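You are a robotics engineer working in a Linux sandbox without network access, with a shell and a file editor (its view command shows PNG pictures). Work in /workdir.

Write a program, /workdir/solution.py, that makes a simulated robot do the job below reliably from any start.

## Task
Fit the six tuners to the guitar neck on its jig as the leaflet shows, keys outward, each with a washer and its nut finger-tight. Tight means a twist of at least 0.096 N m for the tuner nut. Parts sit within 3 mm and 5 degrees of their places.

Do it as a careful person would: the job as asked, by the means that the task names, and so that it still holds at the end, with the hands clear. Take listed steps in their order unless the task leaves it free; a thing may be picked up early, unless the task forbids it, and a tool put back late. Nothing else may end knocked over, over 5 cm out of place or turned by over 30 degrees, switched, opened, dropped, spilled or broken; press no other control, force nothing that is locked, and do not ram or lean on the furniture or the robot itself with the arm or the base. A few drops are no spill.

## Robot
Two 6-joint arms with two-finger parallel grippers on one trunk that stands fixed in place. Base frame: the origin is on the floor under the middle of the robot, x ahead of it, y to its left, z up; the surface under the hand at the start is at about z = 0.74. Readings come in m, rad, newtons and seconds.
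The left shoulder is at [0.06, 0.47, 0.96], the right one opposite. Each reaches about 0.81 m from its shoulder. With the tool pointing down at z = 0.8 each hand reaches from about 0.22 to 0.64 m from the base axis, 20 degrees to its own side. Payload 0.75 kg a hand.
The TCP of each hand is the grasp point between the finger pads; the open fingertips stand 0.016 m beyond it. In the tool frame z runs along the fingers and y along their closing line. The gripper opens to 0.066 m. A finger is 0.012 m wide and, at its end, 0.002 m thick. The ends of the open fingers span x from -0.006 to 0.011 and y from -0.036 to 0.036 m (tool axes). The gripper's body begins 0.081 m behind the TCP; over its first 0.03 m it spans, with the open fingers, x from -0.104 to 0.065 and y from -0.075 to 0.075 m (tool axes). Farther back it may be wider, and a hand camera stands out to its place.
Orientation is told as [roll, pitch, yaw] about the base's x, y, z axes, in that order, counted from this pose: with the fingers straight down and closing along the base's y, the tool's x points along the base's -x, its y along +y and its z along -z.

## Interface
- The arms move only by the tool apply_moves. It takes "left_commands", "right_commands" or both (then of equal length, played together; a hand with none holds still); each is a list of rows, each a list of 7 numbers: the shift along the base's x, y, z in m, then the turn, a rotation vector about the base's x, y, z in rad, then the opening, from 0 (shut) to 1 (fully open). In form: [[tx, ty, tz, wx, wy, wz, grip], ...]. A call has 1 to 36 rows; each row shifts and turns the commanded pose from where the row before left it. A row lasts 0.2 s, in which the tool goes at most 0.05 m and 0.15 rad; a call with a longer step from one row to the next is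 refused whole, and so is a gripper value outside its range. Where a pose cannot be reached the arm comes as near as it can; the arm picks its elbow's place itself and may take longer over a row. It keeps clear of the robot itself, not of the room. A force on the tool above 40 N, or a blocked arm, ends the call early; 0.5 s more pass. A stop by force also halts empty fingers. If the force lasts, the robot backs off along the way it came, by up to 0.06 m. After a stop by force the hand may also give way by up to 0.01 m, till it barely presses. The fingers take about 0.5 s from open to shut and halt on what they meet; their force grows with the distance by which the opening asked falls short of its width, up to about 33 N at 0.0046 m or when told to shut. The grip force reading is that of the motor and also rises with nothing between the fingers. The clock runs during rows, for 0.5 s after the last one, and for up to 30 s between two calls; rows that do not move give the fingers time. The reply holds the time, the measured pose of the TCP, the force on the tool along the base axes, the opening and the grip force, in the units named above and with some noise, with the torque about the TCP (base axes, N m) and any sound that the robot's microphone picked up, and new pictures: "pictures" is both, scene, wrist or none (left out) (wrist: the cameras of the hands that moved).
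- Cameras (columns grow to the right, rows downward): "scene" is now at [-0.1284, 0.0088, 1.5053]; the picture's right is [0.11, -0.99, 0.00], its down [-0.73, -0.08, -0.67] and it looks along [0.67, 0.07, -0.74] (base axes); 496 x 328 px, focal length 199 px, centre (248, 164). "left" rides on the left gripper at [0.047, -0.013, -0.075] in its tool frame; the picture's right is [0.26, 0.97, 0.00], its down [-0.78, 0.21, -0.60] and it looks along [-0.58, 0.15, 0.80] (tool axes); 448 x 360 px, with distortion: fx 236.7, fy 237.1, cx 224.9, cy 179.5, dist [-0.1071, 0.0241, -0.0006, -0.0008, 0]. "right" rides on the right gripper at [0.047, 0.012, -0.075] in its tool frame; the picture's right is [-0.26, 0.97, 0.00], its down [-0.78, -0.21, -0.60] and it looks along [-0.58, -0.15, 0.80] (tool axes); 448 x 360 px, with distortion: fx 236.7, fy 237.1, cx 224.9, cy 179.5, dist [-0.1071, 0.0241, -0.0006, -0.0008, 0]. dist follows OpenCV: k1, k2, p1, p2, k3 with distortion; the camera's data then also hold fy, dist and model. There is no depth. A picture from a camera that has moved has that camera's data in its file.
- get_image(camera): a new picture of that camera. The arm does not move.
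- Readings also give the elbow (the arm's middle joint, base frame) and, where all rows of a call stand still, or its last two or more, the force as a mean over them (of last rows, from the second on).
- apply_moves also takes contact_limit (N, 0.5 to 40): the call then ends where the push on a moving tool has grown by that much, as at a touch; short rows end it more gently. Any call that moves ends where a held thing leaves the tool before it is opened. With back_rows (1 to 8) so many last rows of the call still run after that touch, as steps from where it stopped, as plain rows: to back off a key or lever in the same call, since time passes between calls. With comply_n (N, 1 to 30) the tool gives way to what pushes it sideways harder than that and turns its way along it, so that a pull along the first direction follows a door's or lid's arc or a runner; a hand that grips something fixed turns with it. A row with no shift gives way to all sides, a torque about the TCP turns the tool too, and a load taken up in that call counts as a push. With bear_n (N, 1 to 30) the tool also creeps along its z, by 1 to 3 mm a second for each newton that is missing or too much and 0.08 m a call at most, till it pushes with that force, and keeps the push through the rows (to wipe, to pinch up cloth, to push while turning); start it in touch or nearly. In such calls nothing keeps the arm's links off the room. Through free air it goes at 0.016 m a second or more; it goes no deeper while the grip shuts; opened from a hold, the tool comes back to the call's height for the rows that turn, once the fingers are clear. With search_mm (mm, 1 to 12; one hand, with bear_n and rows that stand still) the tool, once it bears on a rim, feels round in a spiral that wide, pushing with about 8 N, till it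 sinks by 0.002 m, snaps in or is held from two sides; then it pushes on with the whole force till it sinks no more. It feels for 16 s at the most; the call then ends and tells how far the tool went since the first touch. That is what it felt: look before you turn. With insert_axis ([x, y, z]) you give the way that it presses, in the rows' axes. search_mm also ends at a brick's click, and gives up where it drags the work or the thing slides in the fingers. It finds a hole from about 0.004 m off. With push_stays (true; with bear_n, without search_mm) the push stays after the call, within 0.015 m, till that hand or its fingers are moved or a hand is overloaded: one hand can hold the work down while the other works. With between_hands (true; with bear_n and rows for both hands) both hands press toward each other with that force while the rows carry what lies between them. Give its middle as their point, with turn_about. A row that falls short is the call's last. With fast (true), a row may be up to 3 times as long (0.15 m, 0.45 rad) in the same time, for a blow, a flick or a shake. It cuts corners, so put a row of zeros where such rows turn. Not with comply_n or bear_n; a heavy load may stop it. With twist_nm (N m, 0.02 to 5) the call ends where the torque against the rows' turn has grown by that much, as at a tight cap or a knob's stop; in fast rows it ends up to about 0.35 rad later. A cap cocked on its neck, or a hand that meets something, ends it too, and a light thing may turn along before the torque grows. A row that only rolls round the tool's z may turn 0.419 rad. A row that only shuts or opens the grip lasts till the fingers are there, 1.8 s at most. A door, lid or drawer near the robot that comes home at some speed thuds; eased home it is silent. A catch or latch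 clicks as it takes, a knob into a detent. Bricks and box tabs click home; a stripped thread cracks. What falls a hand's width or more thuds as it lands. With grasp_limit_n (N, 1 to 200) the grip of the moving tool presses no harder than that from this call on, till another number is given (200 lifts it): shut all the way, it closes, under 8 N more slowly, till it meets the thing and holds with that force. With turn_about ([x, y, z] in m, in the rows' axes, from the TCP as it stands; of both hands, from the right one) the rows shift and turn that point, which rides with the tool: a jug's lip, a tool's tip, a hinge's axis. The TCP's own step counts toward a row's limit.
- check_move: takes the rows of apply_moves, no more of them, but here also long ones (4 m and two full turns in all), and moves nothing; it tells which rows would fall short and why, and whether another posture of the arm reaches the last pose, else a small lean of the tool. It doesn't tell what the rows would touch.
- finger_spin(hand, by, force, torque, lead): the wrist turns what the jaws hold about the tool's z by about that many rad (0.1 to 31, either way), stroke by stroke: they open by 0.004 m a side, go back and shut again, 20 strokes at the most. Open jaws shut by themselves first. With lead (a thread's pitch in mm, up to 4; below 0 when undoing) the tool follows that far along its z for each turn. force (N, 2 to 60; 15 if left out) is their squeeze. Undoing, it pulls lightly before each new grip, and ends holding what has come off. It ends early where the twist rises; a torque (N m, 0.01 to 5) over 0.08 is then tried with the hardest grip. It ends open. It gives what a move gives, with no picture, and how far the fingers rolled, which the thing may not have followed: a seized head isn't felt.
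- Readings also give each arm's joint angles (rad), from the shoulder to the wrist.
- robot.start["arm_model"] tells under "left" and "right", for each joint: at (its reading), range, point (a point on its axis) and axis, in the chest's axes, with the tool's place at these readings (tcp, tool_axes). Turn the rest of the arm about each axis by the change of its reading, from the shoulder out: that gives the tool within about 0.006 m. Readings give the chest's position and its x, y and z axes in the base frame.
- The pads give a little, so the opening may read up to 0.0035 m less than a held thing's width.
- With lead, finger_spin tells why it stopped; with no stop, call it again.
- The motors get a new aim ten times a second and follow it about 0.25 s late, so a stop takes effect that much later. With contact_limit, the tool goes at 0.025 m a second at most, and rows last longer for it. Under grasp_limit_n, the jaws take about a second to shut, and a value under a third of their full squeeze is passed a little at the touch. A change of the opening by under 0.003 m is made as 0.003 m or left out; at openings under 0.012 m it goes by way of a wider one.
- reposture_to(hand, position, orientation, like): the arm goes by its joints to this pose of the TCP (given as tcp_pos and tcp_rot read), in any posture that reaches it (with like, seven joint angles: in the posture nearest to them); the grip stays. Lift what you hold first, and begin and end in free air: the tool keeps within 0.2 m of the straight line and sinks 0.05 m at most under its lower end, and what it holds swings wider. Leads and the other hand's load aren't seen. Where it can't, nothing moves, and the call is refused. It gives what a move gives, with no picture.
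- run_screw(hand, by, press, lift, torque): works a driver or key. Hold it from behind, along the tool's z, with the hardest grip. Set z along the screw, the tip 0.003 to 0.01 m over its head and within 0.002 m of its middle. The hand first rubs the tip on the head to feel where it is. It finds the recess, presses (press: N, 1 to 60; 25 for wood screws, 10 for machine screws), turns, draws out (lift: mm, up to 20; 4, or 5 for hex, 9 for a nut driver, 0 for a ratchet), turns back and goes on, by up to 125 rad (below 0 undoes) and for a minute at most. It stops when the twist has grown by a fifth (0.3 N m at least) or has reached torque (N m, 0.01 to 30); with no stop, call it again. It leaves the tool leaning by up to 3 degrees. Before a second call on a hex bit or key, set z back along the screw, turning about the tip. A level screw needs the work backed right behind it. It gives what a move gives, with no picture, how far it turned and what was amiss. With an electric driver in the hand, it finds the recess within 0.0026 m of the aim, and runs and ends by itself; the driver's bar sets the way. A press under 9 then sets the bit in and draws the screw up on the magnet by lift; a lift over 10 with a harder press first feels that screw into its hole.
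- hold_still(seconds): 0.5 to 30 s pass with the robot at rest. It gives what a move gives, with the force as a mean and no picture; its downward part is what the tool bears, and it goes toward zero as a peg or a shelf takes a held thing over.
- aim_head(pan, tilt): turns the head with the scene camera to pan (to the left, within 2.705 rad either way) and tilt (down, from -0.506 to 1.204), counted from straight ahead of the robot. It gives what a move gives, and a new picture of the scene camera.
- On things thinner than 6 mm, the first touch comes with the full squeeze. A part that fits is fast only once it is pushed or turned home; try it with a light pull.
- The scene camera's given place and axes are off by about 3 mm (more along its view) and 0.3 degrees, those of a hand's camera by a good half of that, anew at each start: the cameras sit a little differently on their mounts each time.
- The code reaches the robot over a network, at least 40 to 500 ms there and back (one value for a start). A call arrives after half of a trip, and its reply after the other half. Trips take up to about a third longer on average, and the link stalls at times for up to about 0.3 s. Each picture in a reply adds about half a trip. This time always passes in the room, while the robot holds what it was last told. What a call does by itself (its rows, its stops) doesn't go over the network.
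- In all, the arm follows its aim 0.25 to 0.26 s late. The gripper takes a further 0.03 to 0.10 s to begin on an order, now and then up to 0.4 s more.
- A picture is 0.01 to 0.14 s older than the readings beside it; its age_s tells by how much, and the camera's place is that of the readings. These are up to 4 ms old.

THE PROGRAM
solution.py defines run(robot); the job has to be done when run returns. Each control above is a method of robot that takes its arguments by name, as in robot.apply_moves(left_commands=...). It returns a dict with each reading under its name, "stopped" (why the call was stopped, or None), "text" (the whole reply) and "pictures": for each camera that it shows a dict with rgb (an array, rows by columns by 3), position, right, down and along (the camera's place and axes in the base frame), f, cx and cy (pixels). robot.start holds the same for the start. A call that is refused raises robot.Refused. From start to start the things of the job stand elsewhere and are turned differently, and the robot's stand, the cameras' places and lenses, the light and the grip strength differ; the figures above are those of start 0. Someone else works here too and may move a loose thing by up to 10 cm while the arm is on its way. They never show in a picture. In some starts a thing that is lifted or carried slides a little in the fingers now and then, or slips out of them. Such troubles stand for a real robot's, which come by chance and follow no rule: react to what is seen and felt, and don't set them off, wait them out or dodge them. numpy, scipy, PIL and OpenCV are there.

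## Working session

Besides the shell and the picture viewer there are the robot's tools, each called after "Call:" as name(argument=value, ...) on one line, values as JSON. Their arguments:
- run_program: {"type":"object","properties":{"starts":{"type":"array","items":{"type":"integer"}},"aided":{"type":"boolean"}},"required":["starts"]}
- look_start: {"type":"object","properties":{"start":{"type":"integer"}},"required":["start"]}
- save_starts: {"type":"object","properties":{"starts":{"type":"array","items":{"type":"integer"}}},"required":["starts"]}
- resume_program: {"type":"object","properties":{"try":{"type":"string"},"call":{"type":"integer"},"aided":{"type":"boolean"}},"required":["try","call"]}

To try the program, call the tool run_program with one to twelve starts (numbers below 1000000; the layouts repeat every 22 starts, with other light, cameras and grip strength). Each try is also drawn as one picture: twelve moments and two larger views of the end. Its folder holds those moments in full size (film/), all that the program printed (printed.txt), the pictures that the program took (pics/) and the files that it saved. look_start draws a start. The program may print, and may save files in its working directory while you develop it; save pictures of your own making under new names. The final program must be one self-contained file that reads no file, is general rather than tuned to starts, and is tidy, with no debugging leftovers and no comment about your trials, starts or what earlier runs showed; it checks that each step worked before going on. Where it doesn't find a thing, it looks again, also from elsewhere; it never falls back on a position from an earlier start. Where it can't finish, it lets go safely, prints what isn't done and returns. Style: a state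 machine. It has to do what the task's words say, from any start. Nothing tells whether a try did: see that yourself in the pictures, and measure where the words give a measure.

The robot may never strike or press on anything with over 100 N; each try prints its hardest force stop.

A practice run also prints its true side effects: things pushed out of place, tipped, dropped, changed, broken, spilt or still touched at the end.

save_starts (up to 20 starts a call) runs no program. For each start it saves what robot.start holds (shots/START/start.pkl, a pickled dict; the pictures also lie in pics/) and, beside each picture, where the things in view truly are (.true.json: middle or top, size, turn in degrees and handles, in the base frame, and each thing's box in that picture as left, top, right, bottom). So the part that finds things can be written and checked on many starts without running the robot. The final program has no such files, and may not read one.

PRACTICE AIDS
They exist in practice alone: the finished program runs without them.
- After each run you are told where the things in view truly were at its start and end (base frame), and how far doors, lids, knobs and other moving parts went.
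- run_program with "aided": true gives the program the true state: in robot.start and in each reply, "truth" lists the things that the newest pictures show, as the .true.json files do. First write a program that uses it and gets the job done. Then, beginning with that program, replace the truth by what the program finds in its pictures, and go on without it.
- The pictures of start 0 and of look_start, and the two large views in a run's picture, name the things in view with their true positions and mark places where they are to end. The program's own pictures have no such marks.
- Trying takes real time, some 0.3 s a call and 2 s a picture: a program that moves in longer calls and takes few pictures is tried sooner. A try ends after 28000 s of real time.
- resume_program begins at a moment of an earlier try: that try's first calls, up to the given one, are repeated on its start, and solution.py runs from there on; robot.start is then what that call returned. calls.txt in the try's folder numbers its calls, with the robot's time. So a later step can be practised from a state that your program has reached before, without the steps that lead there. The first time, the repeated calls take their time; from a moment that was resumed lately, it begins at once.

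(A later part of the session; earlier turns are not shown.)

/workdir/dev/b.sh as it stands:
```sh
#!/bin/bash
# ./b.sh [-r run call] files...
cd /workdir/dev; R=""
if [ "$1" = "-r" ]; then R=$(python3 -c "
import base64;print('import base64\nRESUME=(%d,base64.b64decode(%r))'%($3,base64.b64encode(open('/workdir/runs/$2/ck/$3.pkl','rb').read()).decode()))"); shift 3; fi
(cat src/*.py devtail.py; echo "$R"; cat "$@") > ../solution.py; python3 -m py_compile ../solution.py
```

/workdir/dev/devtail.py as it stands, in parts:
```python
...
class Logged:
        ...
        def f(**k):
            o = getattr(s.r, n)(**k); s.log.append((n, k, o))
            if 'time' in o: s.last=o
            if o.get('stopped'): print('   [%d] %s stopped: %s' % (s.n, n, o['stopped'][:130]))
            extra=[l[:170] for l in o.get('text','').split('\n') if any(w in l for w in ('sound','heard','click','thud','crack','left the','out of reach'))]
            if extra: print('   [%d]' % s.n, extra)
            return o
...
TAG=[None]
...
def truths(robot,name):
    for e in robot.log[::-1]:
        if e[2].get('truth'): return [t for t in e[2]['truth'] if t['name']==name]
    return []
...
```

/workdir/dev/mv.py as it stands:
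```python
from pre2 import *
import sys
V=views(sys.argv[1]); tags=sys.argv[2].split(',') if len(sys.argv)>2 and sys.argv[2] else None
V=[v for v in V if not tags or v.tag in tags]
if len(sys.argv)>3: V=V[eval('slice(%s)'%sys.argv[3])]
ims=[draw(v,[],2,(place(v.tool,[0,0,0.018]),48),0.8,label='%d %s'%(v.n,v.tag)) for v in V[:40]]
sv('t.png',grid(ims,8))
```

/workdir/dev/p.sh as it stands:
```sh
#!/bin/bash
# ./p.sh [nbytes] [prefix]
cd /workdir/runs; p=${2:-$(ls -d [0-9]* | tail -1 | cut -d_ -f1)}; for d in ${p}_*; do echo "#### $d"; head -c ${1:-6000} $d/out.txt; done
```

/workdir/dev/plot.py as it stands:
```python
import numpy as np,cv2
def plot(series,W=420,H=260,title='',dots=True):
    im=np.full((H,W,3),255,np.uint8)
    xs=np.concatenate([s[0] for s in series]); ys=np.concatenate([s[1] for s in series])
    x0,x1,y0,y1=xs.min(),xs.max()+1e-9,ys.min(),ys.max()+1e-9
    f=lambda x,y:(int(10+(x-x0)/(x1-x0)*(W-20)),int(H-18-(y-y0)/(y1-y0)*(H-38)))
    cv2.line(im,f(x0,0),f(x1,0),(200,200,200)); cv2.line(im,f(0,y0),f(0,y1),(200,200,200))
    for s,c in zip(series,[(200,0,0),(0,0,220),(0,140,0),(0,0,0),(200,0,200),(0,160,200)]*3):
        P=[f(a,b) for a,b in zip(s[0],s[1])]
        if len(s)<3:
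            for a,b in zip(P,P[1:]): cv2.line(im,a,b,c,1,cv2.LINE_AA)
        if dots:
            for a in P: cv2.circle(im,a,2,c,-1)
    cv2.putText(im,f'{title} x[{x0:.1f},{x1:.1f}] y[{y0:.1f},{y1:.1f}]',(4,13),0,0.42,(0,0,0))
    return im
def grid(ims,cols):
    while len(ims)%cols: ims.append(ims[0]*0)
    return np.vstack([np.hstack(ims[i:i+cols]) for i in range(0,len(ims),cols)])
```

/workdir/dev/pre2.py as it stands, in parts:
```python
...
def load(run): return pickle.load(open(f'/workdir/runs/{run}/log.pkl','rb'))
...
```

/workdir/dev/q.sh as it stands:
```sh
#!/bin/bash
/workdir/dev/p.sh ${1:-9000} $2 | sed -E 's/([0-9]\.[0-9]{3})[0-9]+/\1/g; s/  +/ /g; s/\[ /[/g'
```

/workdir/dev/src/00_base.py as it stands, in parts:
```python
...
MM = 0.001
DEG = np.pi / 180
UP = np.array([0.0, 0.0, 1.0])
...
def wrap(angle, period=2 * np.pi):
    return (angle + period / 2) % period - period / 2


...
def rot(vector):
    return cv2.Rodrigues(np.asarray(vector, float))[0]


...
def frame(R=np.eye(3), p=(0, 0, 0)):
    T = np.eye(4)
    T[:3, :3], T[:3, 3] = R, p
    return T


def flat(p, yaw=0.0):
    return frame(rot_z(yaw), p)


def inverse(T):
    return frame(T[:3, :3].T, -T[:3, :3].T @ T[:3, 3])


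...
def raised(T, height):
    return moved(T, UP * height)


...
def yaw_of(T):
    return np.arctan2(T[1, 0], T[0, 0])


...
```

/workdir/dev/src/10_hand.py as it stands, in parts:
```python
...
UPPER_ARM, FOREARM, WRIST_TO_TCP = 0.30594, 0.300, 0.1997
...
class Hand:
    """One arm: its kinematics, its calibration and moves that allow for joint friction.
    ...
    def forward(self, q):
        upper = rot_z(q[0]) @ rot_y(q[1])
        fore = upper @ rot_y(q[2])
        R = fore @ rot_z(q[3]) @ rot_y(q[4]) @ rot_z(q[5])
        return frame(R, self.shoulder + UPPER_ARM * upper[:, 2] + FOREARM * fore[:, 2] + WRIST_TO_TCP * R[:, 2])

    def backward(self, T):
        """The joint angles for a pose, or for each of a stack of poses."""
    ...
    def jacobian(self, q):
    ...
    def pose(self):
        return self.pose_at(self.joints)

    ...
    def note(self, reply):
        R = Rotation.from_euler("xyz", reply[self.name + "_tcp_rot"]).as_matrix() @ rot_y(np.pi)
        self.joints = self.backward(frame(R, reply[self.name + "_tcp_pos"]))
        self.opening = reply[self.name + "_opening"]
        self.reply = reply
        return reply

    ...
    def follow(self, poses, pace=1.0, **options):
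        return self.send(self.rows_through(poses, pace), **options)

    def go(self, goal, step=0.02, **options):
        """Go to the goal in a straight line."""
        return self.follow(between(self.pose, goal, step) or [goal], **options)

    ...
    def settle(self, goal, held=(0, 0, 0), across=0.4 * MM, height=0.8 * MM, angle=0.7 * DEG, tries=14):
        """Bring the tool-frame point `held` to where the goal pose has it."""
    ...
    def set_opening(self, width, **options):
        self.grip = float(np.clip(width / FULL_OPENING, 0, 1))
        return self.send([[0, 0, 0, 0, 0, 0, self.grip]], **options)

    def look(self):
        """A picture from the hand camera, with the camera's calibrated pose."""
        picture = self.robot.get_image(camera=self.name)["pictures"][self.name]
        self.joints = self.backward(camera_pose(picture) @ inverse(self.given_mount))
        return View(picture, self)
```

```bash
cd /workdir/dev; ./q.sh; python3 mv.py 027_start7
```

```text
#### 027_start7
back [-0.36 -0.11 41.91] yaw 102.7 roll -2.510 op 0.013 [-1.8, -2.0, -2.7] [0.07, -0.12, -0.07] [([0.366, -0.073, 0.792], 1, [0.789, 0.795], 103.0)]
0 [0.14 1.33 41.19] yaw 102.8 roll -2.508 op 0.013 [-7.3, -10.6, 2.0] [-0.1, 0.04, 0.14] [([0.367, -0.071, 0.791], 1, [0.787, 0.794], 103.0)]
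1 [0.36 2.81 41.37] yaw 102.8 roll -2.506 op 0.013 [4.2, 2.6, 1.2] [-0.14, 0.06, 0.11] [([0.367, -0.07, 0.791], 1, [0.787, 0.794], 103.0)]
2 [0.78 2.92 41.18] yaw 102.9 roll -2.508 op 0.013 [2.1, 3.4, 2.0] [-0.11, 0.05, -0.09] [([0.368, -0.07, 0.791], 2, [0.787, 0.794], 103.0)]
3 [1.14 1. 39.49] yaw 102.7 roll -2.509 op 0.013 [2.7, 4.0, 0.1] [-0.15, 0.02, -0.02] [([0.368, -0.072, 0.789], 1, [0.785, 0.792], 103.0)]
s0.0 [0.84 1.01 38.96] yaw 43.4 roll -1.465 op 0.013 [-4.6, -8.3, 6.2] [0.05, 0.01, 0.07] [([0.368, -0.071, 0.789], 1, [0.785, 0.792], 44.0)]
s0.1 [-0.06 1.74 38.3 ] yaw -17.1 roll -0.398 op 0.013 [-6.4, -10.9, 6.1] [0.07, -0.06, 0.12] [([0.369, -0.07, 0.789], 3, [0.785, 0.792], -17.0)]
s0.2 [0.13 1.74 38.08] yaw -76.5 roll 0.629 op 0.013 [-4.2, -4.9, 6.2] [-0.22, 0.06, 0.16] [([0.369, -0.071, 0.788], 1, [0.785, 0.792], -76.0)]
s0.3 [-0.22 1.8 37.69] yaw -136.8 roll 1.672 op 0.013 [3.2, 5.7, 0.7] [-0.11, 0.03, 0.16] [([0.368, -0.072, 0.788], 0, [0.785, 0.791], -136.0)]
s0.4 [0.23 0.95 37.82] yaw 162.8 roll 2.716 op 0.013 [5.6, 9.1, -3.3] [0.18, -0.07, 0.04] [([0.368, -0.073, 0.788], 1, [0.785, 0.791], 164.0)]
open [-0.02 -0.05 37.68] yaw 103.4 roll -2.523 op 0.024 [6.5, 9.0, -2.4] [-0.14, -0.01, 0.03] [([0.368, -0.072, 0.788], 0, [0.785, 0.791], 164.0)]
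s1.0 [-1.3 0.86 39.5 ] yaw 43.4 roll -1.454 op 0.013 [-7.1, -9.6, 0.6] [0.07, -0.05, 0.14] [([0.368, -0.072, 0.79], 1, [0.787, 0.794], 104.0)]
s1.1 [0.66 2.08 36.87] yaw -17.0 roll -0.401 op 0.013 [-4.3, -4.4, 7.0] [-0.13, 0.07, 0.06] [([0.369, -0.071, 0.788], 1, [0.784, 0.791], 43.0)]
s1.2 [1. 1.2 37.57] yaw -76.6 roll 0.631 op 0.013 [-5.6, -6.1, 0.6] [0.07, 0.05, 0.07] [([0.368, -0.072, 0.788], 1, [0.785, 0.792], -16.0)]
s1.3 [0.48 -0.15 36.92] yaw -136.8 roll 1.672 op 0.013 [0.9, 2.5, -3.1] [0.16, -0.22, 0.17] [([0.368, -0.072, 0.787], 0, [0.784, 0.791], -77.0)]
s1.4 [0.21 -0.32 36.54] yaw 163.3 roll 2.708 op 0.013 [7.8, 10.0, -0.9] [-0.14, 0.04, 0.14] [([0.368, -0.072, 0.787], 0, [0.784, 0.79], -136.0)]
open [-0.01 -0.23 37.93] yaw 103.4 roll -2.516 op 0.024 [3.3, 3.5, -3.2] [0.07, -0.13, 0.07] [([0.368, -0.072, 0.787], 0, [0.784, 0.79], -137.0)]
s2.0 [-1. 1.65 37.6 ] yaw 43.4 roll -1.453 op 0.013 [-4.0, -4.2, 3.2] [-0.11, 0.18, 0.07] [([0.368, -0.072, 0.787], 0, [0.784, 0.79], 164.0)]
s2.1 [0.52 2.27 37.5 ] yaw -16.5 roll -0.407 op 0.013 [-4.7, -5.0, 2.0] [-0.05, 0.03, 0.13] [([0.368, -0.072, 0.787], 0, [0.783, 0.79], 104.0)]
s2.2 [1.6 1.23 37.28] yaw -76.8 roll 0.632 op 0.013 [-7.0, -5.0, 0.4] [-0.01, -0.02, 0.11] [([0.368, -0.072, 0.787], 0, [0.783, 0.79], 44.0)]
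s2.3 [1.47 -0.9 37.11] yaw -136.8 roll 1.667 op 0.013 [4.0, 8.0, 0.3] [0.12, -0.15, 0.15] [([0.368, -0.073, 0.786], 1, [0.783, 0.79], -16.0)]
s2.4 [-0.29 -1. 36.76] yaw 163.2 roll 2.713 op 0.013 [6.3, 9.1, 0.2] [-0.17, 0.08, 0.16] [([0.368, -0.072, 0.786], 0, [0.783, 0.789], -77.0)]
open [-0. -0.27 36.21] yaw 103.0 roll -2.513 op 0.024 [-4.7, -7.1, 0.5] [-0.07, 0.06, 0.1] [([0.368, -0.072, 0.786], 0, [0.783, 0.789], -77.0)]
s3.0 [-0.36 0.4 36.42] yaw 43.5 roll -1.454 op 0.013 [2.0, 1.0, 0.8] [0.1, -0.08, 0.12] [([0.368, -0.072, 0.786], 1, [0.783, 0.789], -136.0)]
s3.1 [-0.16 1.04 36.08] yaw -17.0 roll -0.408 op 0.013 [-5.3, -7.0, 3.9] [-0.16, 0.05, 0.16] [([0.368, -0.072, 0.786], 0, [0.783, 0.789], 164.0)]
s3.2 [0.18 1.11 35.87] yaw -76.7 roll 0.633 op 0.013 [-7.2, -6.5, 1.9] [-0.05, 0.05, 0.13] [([0.369, -0.072, 0.786], 0, [0.782, 0.789], 104.0)]
s3.3 [0.14 0.25 36.27] yaw -136.8 roll 1.676 op 0.013 [-2.2, 0.2, -5.5] [0.13, -0.16, 0.15] [([0.368, -0.073, 0.786], 1, [0.783, 0.79], 44.0)]
s3.4 [0.64 -0.3 35.77] yaw 163.1 roll 2.712 op 0.013 [4.8, 7.9, -4.0] [0.03, 0.11, 0.08] [([0.368, -0.073, 0.786], 2, [0.782, 0.789], -16.0)]
open [-0.08 0.09 36.22] yaw 102.9 roll -2.510 op 0.024 [4.8, 7.4, -3.2] [-0.11, 0.0, -0.03] [([0.368, -0.072, 0.785], 0, [0.782, 0.789], -16.0)]
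s4.0 [-0.88 0.63 36.21] yaw 43.6 roll -1.455 op 0.013 [1.5, 0.2, -0.2] [0.11, -0.03, 0.12] [([0.368, -0.072, 0.785], 1, [0.782, 0.789], -76.0)]
s4.1 [-0.04 1.45 35.88] yaw -16.9 roll -0.407 op 0.013 [-5.6, -6.9, 3.8] [0.01, -0.11, 0.16] [([0.368, -0.072, 0.785], 0, [0.782, 0.788], -136.0)]
s4.2 [0.8 1.39 35.58] yaw -77.0 roll 0.638 op 0.013 [-6.3, -6.5, 6.5] [-0.19, 0.1, 0.13] [([0.368, -0.072, 0.785], 0, [0.782, 0.788], 164.0)]
s4.3 [0.34 0.37 35.55] yaw -136.4 roll 1.670 op 0.013 [-2.0, -0.4, -0.1] [0.15, -0.2, 0.13] [([0.368, -0.072, 0.785], 0, [0.782, 0.788], 104.0)]
s4.4 [0.59 0.36 35.24] yaw 162.5 roll 2.721 op 0.013 [5.9, 9.1, -0.2] [-0.06, 0.2, 0.05] [([0.368, -0.072, 0.785], 0, [0.781, 0.788], 43.0)]
open [0.22 0.24 34.72] yaw 103.2 roll -2.515 op 0.024 [7.7, 9.5, -2.4] [0.01, 0.03, 0.0] [([0.368, -0.072, 0.785], 0, [0.781, 0.788], 43.0)]
```

View /workdir/v/t.png

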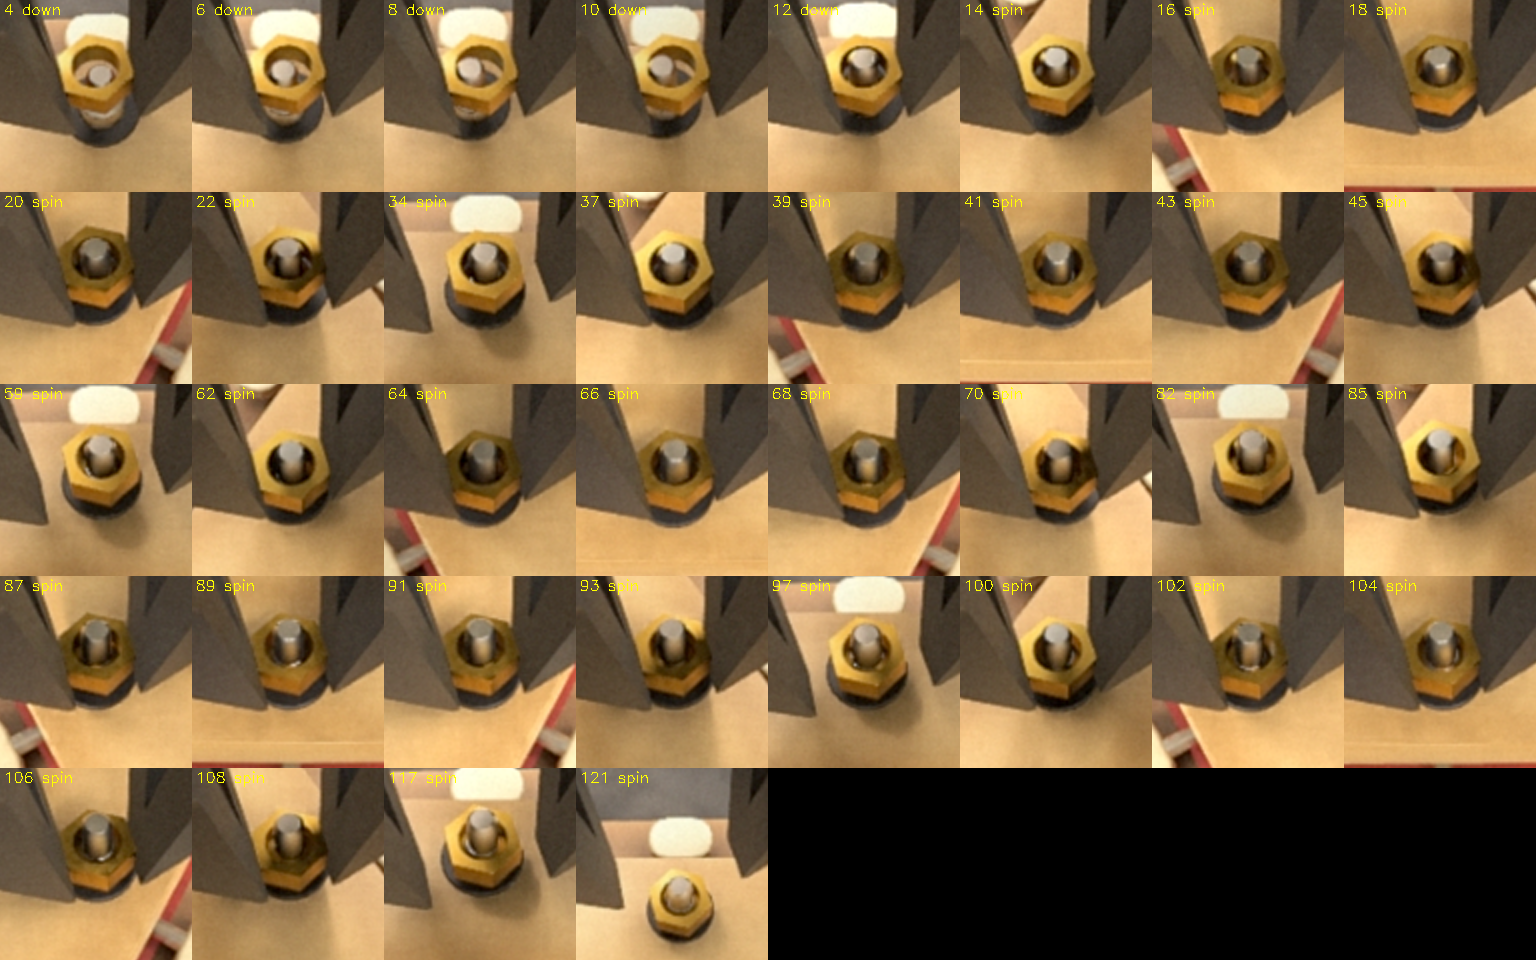

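```bash
cd /workdir/dev; cat > w4.py <<'EOF'
def tr(robot,name):
    return [(t['centre'][2],t.get('tilt'),t.get('yaw')) for t in truths(robot,name) if t['centre'][2]>0.77]
@dev
def run(job,name):
    room,hand,robot=job.room,job.right,job.robot
    hand.note(robot.start); hand.grip=0.024/0.066
    goal,held=job.goal,job.held
    P=held[:3,3]
    def st(l,a):
        T=hand.pose@held
        v=hand.look()
        print(l,(T[:3,3]-goal[:3,3])*1e3,'lag %.1f'%(wrap(yaw_of(T)/DEG-a,360)),'op %.1f'%(hand.opening*1e3),hand.reply['right_grasp_force'],'Fz',hand.reply['right_ft_force'][2],'Mz',hand.reply['right_moment'][2],'yaw %.0f'%(yaw_of(T)/DEG),tr(robot,'tuner nut'))
    def at(yaw,h): return flat(goal[:3,3]+UP*h*MM,yaw*DEG)@inverse(held)
    def arc(a,b,h0,h1):
        n=int(abs(b-a)/7.4); return [at(a+(b-a)*k/n,h0+(h1-h0)*k/n) for k in range(1,n+1)]
    y0=yaw_of(goal)/DEG+200
    TAG[0]='spin'
    h=34.0
    hand.set_opening(0,grasp_limit_n=12)
    for rep in range(2):
        for k in range(20):
            hand.follow(arc(y0-15*k,y0-15*k-15,h,h-1/24)); h-=1/24; st('s%d.%d'%(rep,k),y0-15*k-15)
        hand.set_opening(0.024); hand.follow(arc(y0-300,y0,h+2,h+2)); hand.settle(at(y0,h+0.8),P,angle=9); st('open',y0); hand.set_opening(0)
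    hand.set_opening(0.024); hand.go(raised(hand.pose,0.03)); hand.look()
EOF
./b.sh -r 025_start7 502 w4.py
```

```text
(no output)
```

Call:
resume_program(try="027_start7", call=619, aided=true)

```text
start 7: the program ran to its end; ended at 870 s after 112 calls; force stops 0; side effects: none; picture: runs/028_start7/film.png
truly, at the start (base frame, m): guitar neck middle [0.248, 0.327, 0.754], turned -87.0 degrees; tuner middle [0.549, -0.098, 0.762], turned -51.0 degrees; fibre washer middle [0.427, -0.203, 0.761], turned -97.0 degrees; tuner middle [0.401, -0.385, 0.762], turned 83.0 degrees; fibre washer middle [0.461, -0.207, 0.761], turned -97.0 degrees; tuner middle [0.337, -0.317, 0.762], turned -59.0 degrees; fibre washer middle [0.495, -0.211, 0.761], turned -97.0 degrees; tuner middle [0.335, -0.176, 0.762], turned 41.0 degrees; fibre washer middle [0.423, -0.237, 0.761], turned -97.0 degrees; tuner middle [0.64, -0.169, 0.762], turned 9.0 degrees; fibre washer middle [0.457, -0.241, 0.761], turned -97.0 degrees; tuner middle [0.282, -0.406, 0.762], turned -30.0 degrees; tuner nut middle [0.419, -0.271, 0.763], turned -97.0 degrees; tuner nut middle [0.453, -0.275, 0.763], turned -97.0 degrees; tuner nut middle [0.487, -0.278, 0.763], turned -97.0 degrees; tuner nut middle [0.415, -0.304, 0.763], turned -97.0 degrees
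truly, at the end (base frame, m): guitar neck middle [0.393, 0.197, 0.778], turned -90.0 degrees; tuner middle [0.353, -0.034, 0.774], turned -90.0 degrees; fibre washer middle [0.367, -0.072, 0.779], turned -131.0 degrees; tuner middle [0.432, -0.034, 0.774], turned 90.0 degrees; tuner middle [0.432, 0.004, 0.774], turned 90.0 degrees; tuner middle [0.353, 0.004, 0.774], turned -90.0 degrees; tuner middle [0.353, -0.072, 0.774], turned -90.0 degrees; tuner middle [0.432, -0.072, 0.774], turned 90.0 degrees; tuner nut middle [0.368, -0.072, 0.783], turned -168.0 degrees; peg board middle [0.454, -0.258, 0.752], turned -96.0 degrees; tuner leaflet middle [0.7, 0.165, 0.873], turned -85.0 degrees; tail block middle [0.358, 0.895, 0.76], turned 0.0 degrees; neck block middle [0.458, 0.89, 0.76], turned 0.0 degrees
```

```bash
cd /workdir/dev; ./q.sh; python3 mv.py 028_start7
```

```text
#### 028_start7
s0.0 [-0.36 0.18 34.62] lag 0.2 op 13.6 11.6 Fz -0.4 Mz 0.09 yaw 88 [(0.785, 1, 29.0)]
s0.1 [-0.34 0.81 34.52] lag 0.3 op 13.6 11.4 Fz 4.0 Mz 0.09 yaw 73 [(0.785, 1, 14.0)]
s0.2 [-0.04 1.31 34.43] lag -0.0 op 13.6 11.2 Fz 6.3 Mz 0.08 yaw 58 [(0.785, 1, -1.0)]
s0.3 [1.17 1.68 34.45] lag 0.1 op 13.6 11.3 Fz 5.7 Mz 0.06 yaw 43 [(0.785, 2, -16.0)]
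s0.4 [1.15 1.84 33.87] lag -0.2 op 13.6 11.4 Fz 4.9 Mz 0.07 yaw 28 [(0.785, 2, -32.0)]
s0.5 [1.1 1.9 33.79] lag 0.7 op 13.6 11.4 Fz 5.8 Mz 0.15 yaw 14 [(0.785, 2, -46.0)]
s0.6 [1.28 1.99 33.88] lag -0.3 op 13.6 11.8 Fz -0.4 Mz 0.1 yaw -2 [(0.784, 2, -62.0)]
s0.7 [1.34 2.09 33.76] lag 0.2 op 13.6 11.5 Fz 0.2 Mz 0.15 yaw -17 [(0.784, 2, -77.0)]
s0.8 [1.26 1.58 33.57] lag 0.1 op 13.6 11.7 Fz -0.9 Mz 0.06 yaw -32 [(0.784, 1, -91.0)]
s0.9 [1.15 0.64 34.09] lag 0.3 op 13.6 11.4 Fz -0.2 Mz 0.14 yaw -47 [(0.785, 1, -106.0)]
s0.10 [1.16 0.7 33.35] lag 0.4 op 13.6 11.2 Fz -0.1 Mz 0.15 yaw -62 [(0.784, 1, -121.0)]
s0.11 [1.21 0.36 33.35] lag -0.4 op 13.6 11.4 Fz 0.6 Mz 0.13 yaw -77 [(0.784, 1, -137.0)]
s0.12 [1. -0.01 33.44] lag 0.6 op 13.6 12.2 Fz 0.5 Mz 0.15 yaw -91 [(0.784, 1, -151.0)]
s0.13 [0.37 -0.22 33.59] lag -0.0 op 13.6 11.4 Fz 0.4 Mz 0.17 yaw -107 [(0.784, 1, -166.0)]
s0.14 [0.17 -0.54 33.7 ] lag -0.3 op 13.6 11.5 Fz 0.2 Mz 0.12 yaw -122 [(0.784, 1, 178.0)]
s0.15 [-0. -0.57 33.7 ] lag 0.2 op 13.6 11.8 Fz 1.2 Mz 0.15 yaw -137 [(0.784, 1, 164.0)]
s0.16 [0.07 -0.4 33.13] lag -0.1 op 13.6 11.2 Fz 4.2 Mz 0.14 yaw -152 [(0.784, 0, 148.0)]
s0.17 [-0.04 -0.34 33.15] lag 0.2 op 13.6 11.4 Fz 2.4 Mz 0.13 yaw -167 [(0.784, 0, 134.0)]
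s0.18 [-0.32 -0.5 33.15] lag -0.2 op 13.6 10.8 Fz 0.5 Mz 0.1 yaw 178 [(0.784, 0, 118.0)]
s0.19 [0.09 0.16 33.54] lag -0.1 op 13.6 11.8 Fz -0.6 Mz 0.1 yaw 163 [(0.784, 0, 103.0)]
open [0. 0.37 33.96] lag 0.0 op 24.5 0.1 Fz -3.2 Mz -0.08 yaw 103 [(0.784, 0, 105.0)]
s1.0 [0.14 0.35 34.03] lag 0.2 op 13.6 11.3 Fz -0.7 Mz 0.1 yaw 88 [(0.784, 0, 90.0)]
s1.1 [0.18 0.43 33.83] lag -0.2 op 13.6 11.4 Fz 5.0 Mz 0.07 yaw 73 [(0.784, 0, 74.0)]
s1.2 [0.46 0.92 33.84] lag 0.1 op 13.6 11.1 Fz 6.6 Mz 0.06 yaw 58 [(0.784, 1, 60.0)]
s1.3 [0.69 0.9 33.15] lag 0.0 op 13.6 11.4 Fz 3.0 Mz 0.05 yaw 43 [(0.784, 0, 45.0)]
s1.4 [0.59 0.83 33.07] lag 0.2 op 13.6 11.4 Fz 6.6 Mz 0.15 yaw 28 [(0.783, 1, 30.0)]
s1.5 [0.52 0.76 32.95] lag -0.3 op 13.6 11.0 Fz 4.5 Mz 0.21 yaw 13 [(0.783, 0, 14.0)]
s1.6 [0.26 1. 32.79] lag 0.0 op 13.6 11.3 Fz 6.2 Mz 0.07 yaw -2 [(0.783, 0, 0.0)]
s1.7 [0.36 1.12 32.69] lag 0.6 op 13.6 11.1 Fz 7.5 Mz 0.19 yaw -16 [(0.783, 0, -15.0)]
s1.8 [0.26 1.17 32.69] lag 0.1 op 13.6 11.0 Fz 6.5 Mz 0.24 yaw -32 [(0.783, 0, -30.0)]
s1.9 [0.37 1.1 32.79] lag -0.2 op 13.6 11.1 Fz 3.2 Mz 0.21 yaw -47 [(0.783, 0, -45.0)]
s1.10 [0.16 1.16 32.89] lag 0.6 op 13.6 11.0 Fz -0.4 Mz 0.18 yaw -61 [(0.783, 0, -60.0)]
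s1.11 [0.34 1.21 32.96] lag -0.3 op 13.6 11.5 Fz 1.0 Mz 0.14 yaw -77 [(0.783, 0, -76.0)]
s1.12 [0.52 1.29 32.95] lag 0.9 op 13.6 11.4 Fz 0.5 Mz 0.13 yaw -91 [(0.783, 0, -90.0)]
s1.13 [0.42 0.94 33.01] lag 0.0 op 13.6 10.9 Fz 0.1 Mz 0.15 yaw -107 [(0.783, 0, -106.0)]
s1.14 [0.75 0.1 33.98] lag 0.1 op 13.6 11.4 Fz -0.3 Mz 0.06 yaw -122 [(0.784, 1, -120.0)]
s1.15 [0.36 0.3 33.16] lag 0.5 op 13.6 11.3 Fz 3.9 Mz 0.17 yaw -136 [(0.783, 1, -135.0)]
s1.16 [0.25 0.4 33.06] lag -0.3 op 13.6 11.4 Fz 4.8 Mz 0.14 yaw -152 [(0.783, 0, -151.0)]
s1.17 [0.17 0.46 33.04] lag 0.1 op 13.6 11.1 Fz 5.0 Mz 0.15 yaw -167 [(0.783, 0, -165.0)]
s1.18 [0.1 0.64 33.04] lag 0.1 op 13.6 11.5 Fz 1.7 Mz 0.1 yaw 178 [(0.783, 0, 180.0)]
s1.19 [-0.03 0.61 33.02] lag 0.5 op 13.6 11.3 Fz 6.5 Mz 0.19 yaw 164 [(0.783, 0, 165.0)]
 [594] ['heard: thud']
open [-0.28 -0.34 32.3 ] lag -1.0 op 24.5 0.0 Fz 0.8 Mz 0.11 yaw 102 [(0.783, 0, -168.0)]
 [611] ['heard: thud']
```

View /workdir/v/t.png

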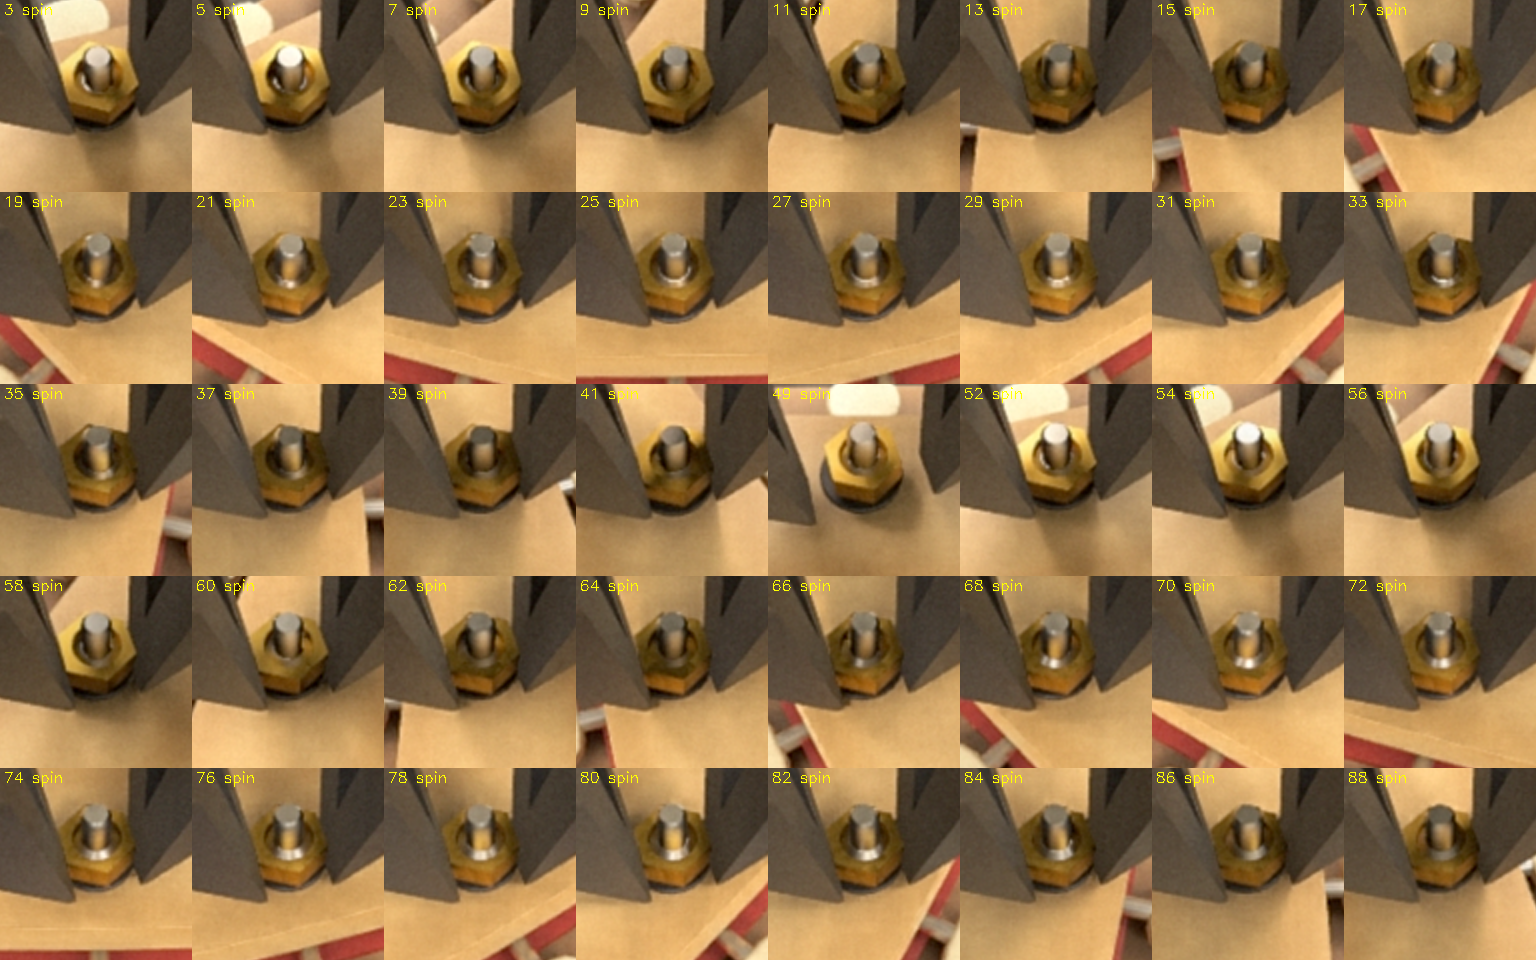

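```bash
cd /workdir/dev; cat > /tmp/a.py <<'EOF'
import sys; sys.path.insert(0,'/workdir/dev')
from pre2 import *
L=load('028_start7')
for i in range(86,len(L)):
    n,k,o=L[i]
    print(i,n,len(k.get('right_commands',[])),o.get('time'),o.get('right_tcp_pos'),o.get('right_opening'),o.get('right_ft_force'),o.get('right_moment'),[l for l in o['text'].split('\n') if 'heard' in l], [(t['name'],t['centre'],t['yaw'],t['foot_top_z']) for t in o.get('truth',[]) if t['name'] in('tuner nut','fibre washer') and t['centre'][2]>.77])
EOF
python3 /tmp/a.py; python3 mv.py 028_start7 "" "36,None"
```

```text
86 get_image 0 None None None None None [] [('fibre washer', [0.368, -0.073, 0.779], -148.0, [0.778, 0.78]), ('tuner nut', [0.368, -0.073, 0.783], -165.0, [0.78, 0.786])]
87 apply_moves 2 840.7 [0.3669, -0.0718, 0.7972] 0.0136 [8.1, 10.0, 1.7] [-0.04, 0.05, 0.1] [] [('fibre washer', [0.368, -0.073, 0.779], -158.0, [0.778, 0.78]), ('tuner nut', [0.368, -0.072, 0.783], 180.0, [0.78, 0.786])]
88 get_image 0 None None None None None [] [('fibre washer', [0.368, -0.073, 0.779], -158.0, [0.778, 0.78]), ('tuner nut', [0.368, -0.072, 0.783], 180.0, [0.78, 0.786])]
89 apply_moves 2 842.1 [0.367, -0.0718, 0.7972] 0.0136 [-5.0, -6.3, 6.5] [0.07, -0.28, 0.19] [] [('fibre washer', [0.368, -0.073, 0.779], -160.0, [0.778, 0.78]), ('tuner nut', [0.368, -0.072, 0.783], 165.0, [0.78, 0.786])]
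90 get_image 0 None None None None None [] [('fibre washer', [0.368, -0.073, 0.779], -160.0, [0.778, 0.78]), ('tuner nut', [0.368, -0.072, 0.783], 165.0, [0.78, 0.786])]
91 apply_moves 1 844.1 [0.3662, -0.0715, 0.7972] 0.0245 [-3.0, -3.1, 0.3] [0.13, 0.0, 0.02] [] [('fibre washer', [0.369, -0.073, 0.779], -159.0, [0.778, 0.78]), ('tuner nut', [0.368, -0.072, 0.783], 165.0, [0.78, 0.786])]
92 apply_moves 36 852.0 [0.3684, -0.0793, 0.7973] 0.0251 [-4.7, -4.5, -0.9] [-0.06, -0.06, -0.08] ['heard: thud'] [('fibre washer', [0.367, -0.072, 0.779], -129.0, [0.778, 0.78]), ('tuner nut', [0.367, -0.072, 0.783], 179.0, [0.78, 0.786])]
93 apply_moves 4 853.5 [0.371, -0.0775, 0.8008] 0.0251 [-5.7, -6.4, 0.7] [0.09, -0.2, -0.12] [] [('fibre washer', [0.367, -0.073, 0.779], -129.0, [0.778, 0.78]), ('tuner nut', [0.368, -0.073, 0.783], -169.0, [0.78, 0.786])]
94 apply_moves 1 854.4 [0.3673, -0.074, 0.7961] 0.0248 [2.6, -0.1, 7.2] [-0.22, 0.15, 0.07] [] [('fibre washer', [0.367, -0.073, 0.779], -129.0, [0.778, 0.78]), ('tuner nut', [0.368, -0.072, 0.783], -168.0, [0.78, 0.786])]
95 apply_moves 1 855.2 [0.3673, -0.0739, 0.796] 0.0248 [-7.4, -10.4, 8.5] [-0.07, -0.04, 0.02] [] [('fibre washer', [0.367, -0.073, 0.779], -129.0, [0.778, 0.78]), ('tuner nut', [0.368, -0.072, 0.783], -168.0, [0.78, 0.786])]
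96 apply_moves 1 856.1 [0.3679, -0.0731, 0.7958] 0.0248 [-7.4, -10.5, 8.1] [-0.07, -0.12, 0.06] [] [('fibre washer', [0.367, -0.073, 0.779], -129.0, [0.778, 0.78]), ('tuner nut', [0.368, -0.072, 0.783], -168.0, [0.78, 0.786])]
97 apply_moves 1 857.0 [0.368, -0.073, 0.7958] 0.0248 [-7.5, -10.3, 3.9] [0.06, -0.04, 0.0] [] [('fibre washer', [0.367, -0.073, 0.779], -129.0, [0.778, 0.78]), ('tuner nut', [0.368, -0.072, 0.783], -168.0, [0.78, 0.786])]
98 apply_moves 1 857.9 [0.3665, -0.0726, 0.7961] 0.0245 [-6.9, -8.8, 0.9] [0.07, -0.09, 0.08] [] [('fibre washer', [0.367, -0.073, 0.779], -129.0, [0.778, 0.78]), ('tuner nut', [0.368, -0.072, 0.783], -168.0, [0.78, 0.786])]
99 apply_moves 1 858.8 [0.3666, -0.0726, 0.7967] 0.0245 [-6.3, -9.1, 1.1] [0.04, -0.09, -0.1] [] [('fibre washer', [0.367, -0.073, 0.779], -129.0, [0.778, 0.78]), ('tuner nut', [0.368, -0.072, 0.783], -168.0, [0.78, 0.786])]
100 apply_moves 1 859.7 [0.3674, -0.0718, 0.7976] 0.0245 [-7.8, -8.8, 1.2] [0.08, -0.08, -0.1] [] [('fibre washer', [0.367, -0.073, 0.779], -129.0, [0.778, 0.78]), ('tuner nut', [0.368, -0.072, 0.783], -168.0, [0.78, 0.786])]
101 apply_moves 1 860.6 [0.3674, -0.0719, 0.7971] 0.0245 [4.5, 6.9, -0.8] [-0.14, 0.03, -0.11] [] [('fibre washer', [0.367, -0.073, 0.779], -129.0, [0.778, 0.78]), ('tuner nut', [0.368, -0.072, 0.783], -168.0, [0.78, 0.786])]
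102 apply_moves 1 861.5 [0.3671, -0.072, 0.7971] 0.0245 [3.6, 5.6, 0.0] [-0.12, 0.07, -0.06] [] [('fibre washer', [0.367, -0.073, 0.779], -129.0, [0.778, 0.78]), ('tuner nut', [0.368, -0.072, 0.783], -168.0, [0.78, 0.786])]
103 apply_moves 1 862.4 [0.3676, -0.0729, 0.7961] 0.0245 [4.6, 6.1, -0.5] [-0.15, 0.08, -0.08] [] [('fibre washer', [0.367, -0.073, 0.779], -129.0, [0.778, 0.78]), ('tuner nut', [0.368, -0.072, 0.783], -168.0, [0.78, 0.786])]
104 apply_moves 1 863.3 [0.3679, -0.0732, 0.7975] 0.0245 [-8.6, -8.6, 1.9] [0.05, -0.1, -0.09] [] [('fibre washer', [0.367, -0.073, 0.779], -129.0, [0.778, 0.78]), ('tuner nut', [0.368, -0.072, 0.783], -168.0, [0.78, 0.786])]
105 apply_moves 1 864.1 [0.3679, -0.0731, 0.7965] 0.0245 [6.0, 6.1, -0.5] [-0.1, 0.01, 0.13] [] [('fibre washer', [0.367, -0.073, 0.779], -129.0, [0.778, 0.78]), ('tuner nut', [0.368, -0.072, 0.783], -168.0, [0.78, 0.786])]
106 apply_moves 1 865.0 [0.3675, -0.0736, 0.7965] 0.0245 [-3.3, -4.1, 0.5] [-0.1, -0.02, 0.11] [] [('fibre washer', [0.367, -0.073, 0.779], -129.0, [0.778, 0.78]), ('tuner nut', [0.368, -0.072, 0.783], -168.0, [0.78, 0.786])]
107 apply_moves 1 865.9 [0.3676, -0.0731, 0.7965] 0.0245 [-3.5, -4.4, 0.8] [-0.15, 0.03, 0.11] [] [('fibre washer', [0.367, -0.073, 0.779], -129.0, [0.778, 0.78]), ('tuner nut', [0.368, -0.072, 0.783], -168.0, [0.78, 0.786])]
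108 get_image 0 None None None None None [] [('fibre washer', [0.367, -0.073, 0.779], -129.0, [0.778, 0.78]), ('tuner nut', [0.368, -0.072, 0.783], -168.0, [0.78, 0.786])]
109 apply_moves 1 867.5 [0.368, -0.0725, 0.7973] 0.0155 [-0.7, -2.6, 2.3] [-0.09, 0.12, 0.04] ['heard: thud'] [('fibre washer', [0.367, -0.072, 0.779], -131.0, [0.778, 0.78]), ('tuner nut', [0.368, -0.072, 0.783], -168.0, [0.78, 0.786])]
110 apply_moves 1 868.6 [0.3685, -0.0715, 0.7973] 0.0245 [0.2, -1.9, 1.0] [-0.14, 0.01, 0.17] [] [('fibre washer', [0.367, -0.072, 0.779], -131.0, [0.778, 0.78]), ('tuner nut', [0.368, -0.072, 0.783], -168.0, [0.78, 0.786])]
111 apply_moves 2 869.7 [0.3659, -0.0755, 0.8219] 0.0245 [-0.1, -0.9, -4.8] [0.14, 0.0, 0.09] [] [('fibre washer', [0.367, -0.072, 0.779], -131.0, [0.778, 0.78]), ('tuner nut', [0.368, -0.072, 0.783], -168.0, [0.78, 0.786])]
112 get_image 0 None None None None None [] [('fibre washer', [0.367, -0.072, 0.779], -131.0, [0.778, 0.78]), ('tuner nut', [0.368, -0.072, 0.783], -168.0, [0.78, 0.786])]
```

View /workdir/v/t.png

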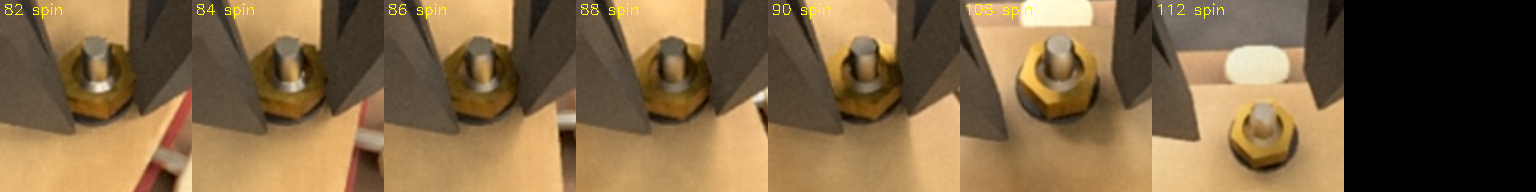

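```bash
cd /workdir/dev; cat > s1.py <<'EOF'
from pre2 import *
import sys
class R: pass
def track(run,name):
    L=load(run); r=R(); r.start=L[0][2]; h=Hand(r,name)
    C=h.forward(h.joints); out=[]
    for i,(n,k,o) in enumerate(L):
        if 'time' not in o or name+'_tcp_pos' not in o or n=='get_image': continue
        rows=k.get(name+'_commands',[])
        for w in rows: C=frame(rot(w[3:6])@C[:3,:3],C[:3,3]+w[:3])
        q0=h.joints; h.note(o); q=h.joints
        if o.get('stopped'): print(i,o['stopped']); C=h.forward(q)
        if not rows: continue
        w=np.r_[o[name+'_ft_force'],o[name+'_moment']]
        out.append((i,len(rows),np.abs(np.array(rows)[:,3:6]).sum(),q,h.backward(C)-q,h.jacobian(q).T@w,q-q0,o[name+'_opening']))
    return out
if __name__=='__main__':
  for run in ('023_start7','023_start13'):
   for name in ('right','left'):
    o=track(run,name)
    if len(o)<30: continue
    q=np.array([x[3] for x in o]); d=np.array([x[4] for x in o])*1e3; t=np.array([x[5] for x in o])
    span=UPPER_ARM*np.sin(q[:,1])+FOREARM*np.sin(q[:,1]+q[:,2])
    print(run,name,len(o))
    for j in range(6):
        A=np.c_[t[:,j],np.ones(len(t)),span]; c=np.linalg.lstsq(A,d[:,j],rcond=None)[0]
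        print(j,'d sd %.1f tau sd %.2f'%(d[:,j].std(),t[:,j].std()),'coef',c,'res %.2f'%(d[:,j]-A@c).std(),'tau pct',np.percentile(t[:,j],[2,15,50,85,98]))
EOF
python3 s1.py
```

```text
023_start7 right 231
0 d sd 7.2 tau sd 0.56 coef [-3.13 -0.72  2.  ] res 6.95 tau pct [-0.93 -0.46 -0.06  0.52  1.33]
1 d sd 17.6 tau sd 1.64 coef [  -2.15   54.77 -130.61] res 12.87 tau pct [-4.31 -1.53  0.11  1.74  2.67]
2 d sd 19.4 tau sd 2.73 coef [ -3.03 -39.36  88.14] res 16.29 tau pct [-3.61 -2.95 -0.93  3.45  4.31]
3 d sd 22.6 tau sd 0.19 coef [16.28 10.65 -5.13] res 22.41 tau pct [-0.35 -0.22 -0.05  0.18  0.4 ]
4 d sd 19.7 tau sd 1.76 coef [   1.89   36.37 -108.42] res 17.22 tau pct [-2.93 -1.76 -0.5   2.11  3.38]
5 d sd 24.6 tau sd 0.07 coef [-69.03 -24.24  36.49] res 23.87 tau pct [-0.14 -0.08 -0.02  0.07  0.14]
023_start13 left 225
0 d sd 5.8 tau sd 0.56 coef [ -6.14 -21.65  50.37] res 4.27 tau pct [-0.86 -0.55  0.03  0.61  1.05]
1 d sd 11.1 tau sd 1.84 coef [   2.28   52.43 -142.74] res 8.66 tau pct [-3.76 -1.56  0.32  2.42  3.09]
2 d sd 13.1 tau sd 3.48 coef [ -2.39 -33.58 125.26] res 9.22 tau pct [-5.18 -3.62  0.74  4.29  4.86]
3 d sd 16.6 tau sd 0.15 coef [ -11.75  105.09 -238.01] res 13.18 tau pct [-0.37 -0.15  0.02  0.15  0.3 ]
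4 d sd 10.0 tau sd 2.64 coef [   0.53   24.49 -137.24] res 8.16 tau pct [-3.58 -2.98  0.53  3.19  3.82]
5 d sd 16.3 tau sd 0.09 coef [ -31.56 -100.09  223.44] res 13.28 tau pct [-0.13 -0.1   0.02  0.1   0.13]
```

```bash
cd /workdir/dev; cat > s2.py <<'EOF'
from s1 import *
for run,name in (('023_start7','right'),('023_start13','left'),('025_start7','right'),('027_start7','right')):
    o=track(run,name); L=load(run); r=R(); r.start=L[0][2]; h=Hand(r,name)
    X=[];Y=[];Y2=[];Z=[]
    for a,b in zip(o,o[1:]):
        if b[1]==1 and b[2]==0 and abs(a[7]-b[7])<1e-3:
            def tau(x):
                w=np.r_[L[x[0]][2][name+'_ft_force'],L[x[0]][2][name+'_moment']]; J=h.jacobian(x[3])
                return np.r_[J[:3,:3].T@w[:3],J[3:,3:].T@w[3:]]
            X.append((b[4]-a[4])*1e3); Y.append(tau(b)-tau(a)); Y2.append(b[5]-a[5]); Z.append(np.r_[tau(b),b[6]*1e3])
    X,Y,Y2,Z=map(np.array,(X,Y,Y2,Z)); print(run,len(X))
    for j in range(6):
        c=(X[:,j]@Y[:,j])/(X[:,j]@X[:,j]); c2=(X[:,j]@Y2[:,j])/(X[:,j]@X[:,j])
        print(j,'dx sd %.1f'%X[:,j].std(),'k %.3f corr %.2f'%(c,np.corrcoef(X[:,j],Y[:,j])[0,1]),'| full k %.3f corr %.2f'%(c2,np.corrcoef(X[:,j],Y2[:,j])[0,1]),'| tau when moved +: %.2f(%.2f) -: %.2f(%.2f)'%(Z[Z[:,6+j]>1,j].mean(),Z[Z[:,6+j]>1,j].std(),Z[Z[:,6+j]<-1,j].mean(),Z[Z[:,6+j]<-1,j].std()))
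EOF
python3 s2.py 2>/dev/null
```

```text
023_start7 160
0 dx sd 5.8 k -0.078 corr -0.66 | full k -0.066 corr -0.60 | tau when moved +: -0.37(0.31) -: 0.53(0.49)
1 dx sd 8.1 k 0.015 corr 0.07 | full k 0.018 corr 0.08 | tau when moved +: 0.60(1.11) -: -0.80(2.12)
2 dx sd 9.6 k -0.293 corr -0.85 | full k -0.285 corr -0.85 | tau when moved +: -2.36(1.79) -: 2.72(2.10)
3 dx sd 2.1 k -0.007 corr -0.25 | full k 0.016 corr 0.15 | tau when moved +: -0.02(0.06) -: -0.01(0.04)
4 dx sd 4.4 k -0.021 corr -0.59 | full k 0.089 corr 0.19 | tau when moved +: -0.08(0.07) -: 0.12(0.11)
5 dx sd 5.3 k -0.012 corr -0.78 | full k -0.012 corr -0.78 | tau when moved +: -0.06(0.04) -: 0.04(0.07)
023_start13 206
0 dx sd 7.5 k -0.092 corr -0.80 | full k -0.072 corr -0.73 | tau when moved +: -0.40(0.41) -: 0.40(0.39)
1 dx sd 9.4 k 0.139 corr 0.56 | full k 0.140 corr 0.58 | tau when moved +: 0.63(1.75) -: -0.44(2.35)
2 dx sd 10.6 k -0.350 corr -0.84 | full k -0.346 corr -0.84 | tau when moved +: -2.28(2.77) -: 2.94(2.26)
3 dx sd 3.4 k 0.003 corr 0.23 | full k 0.043 corr 0.67 | tau when moved +: 0.02(0.03) -: -0.01(0.03)
4 dx sd 4.1 k -0.015 corr -0.43 | full k -0.020 corr -0.03 | tau when moved +: -0.05(0.07) -: 0.09(0.07)
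5 dx sd 9.8 k -0.013 corr -0.94 | full k -0.013 corr -0.94 | tau when moved +: -0.06(0.06) -: 0.07(0.06)
025_start7 70
0 dx sd 5.5 k -0.065 corr -0.70 | full k -0.047 corr -0.57 | tau when moved +: -0.39(0.31) -: 0.43(0.19)
1 dx sd 7.0 k 0.097 corr 0.57 | full k 0.094 corr 0.59 | tau when moved +: 0.27(1.25) -: 0.23(0.00)
2 dx sd 9.5 k -0.306 corr -0.92 | full k -0.298 corr -0.92 | tau when moved +: -2.43(0.75) -: 2.45(2.59)
3 dx sd 0.9 k 0.013 corr 0.17 | full k -0.023 corr -0.09 | tau when moved +: -0.03(0.07) -: -0.05(0.08)
4 dx sd 3.3 k -0.022 corr -0.55 | full k 0.214 corr 0.38 | tau when moved +: -0.10(0.05) -: 0.10(0.05)
5 dx sd 4.9 k -0.021 corr -0.91 | full k -0.021 corr -0.91 | tau when moved +: -0.10(0.05) -: 0.07(0.07)
027_start7 37
0 dx sd 7.1 k -0.064 corr -0.77 | full k -0.046 corr -0.66 | tau when moved +: -0.50(0.29) -: 0.26(0.10)
1 dx sd 9.9 k 0.043 corr 0.39 | full k 0.047 corr 0.44 | tau when moved +: 0.60(0.65) -: 0.36(1.04)
2 dx sd 8.6 k -0.366 corr -0.92 | full k -0.365 corr -0.92 | tau when moved +: -2.71(1.36) -: 2.56(1.99)
3 dx sd 1.2 k 0.028 corr 0.49 | full k 0.090 corr 0.40 | tau when moved +: -0.02(0.06) -: -0.01(0.03)
4 dx sd 3.8 k -0.021 corr -0.58 | full k -0.030 corr -0.05 | tau when moved +: -0.08(0.08) -: 0.08(0.07)
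5 dx sd 7.1 k -0.017 corr -0.95 | full k -0.017 corr -0.95 | tau when moved +: -0.07(0.05) -: 0.03(0.09)
```

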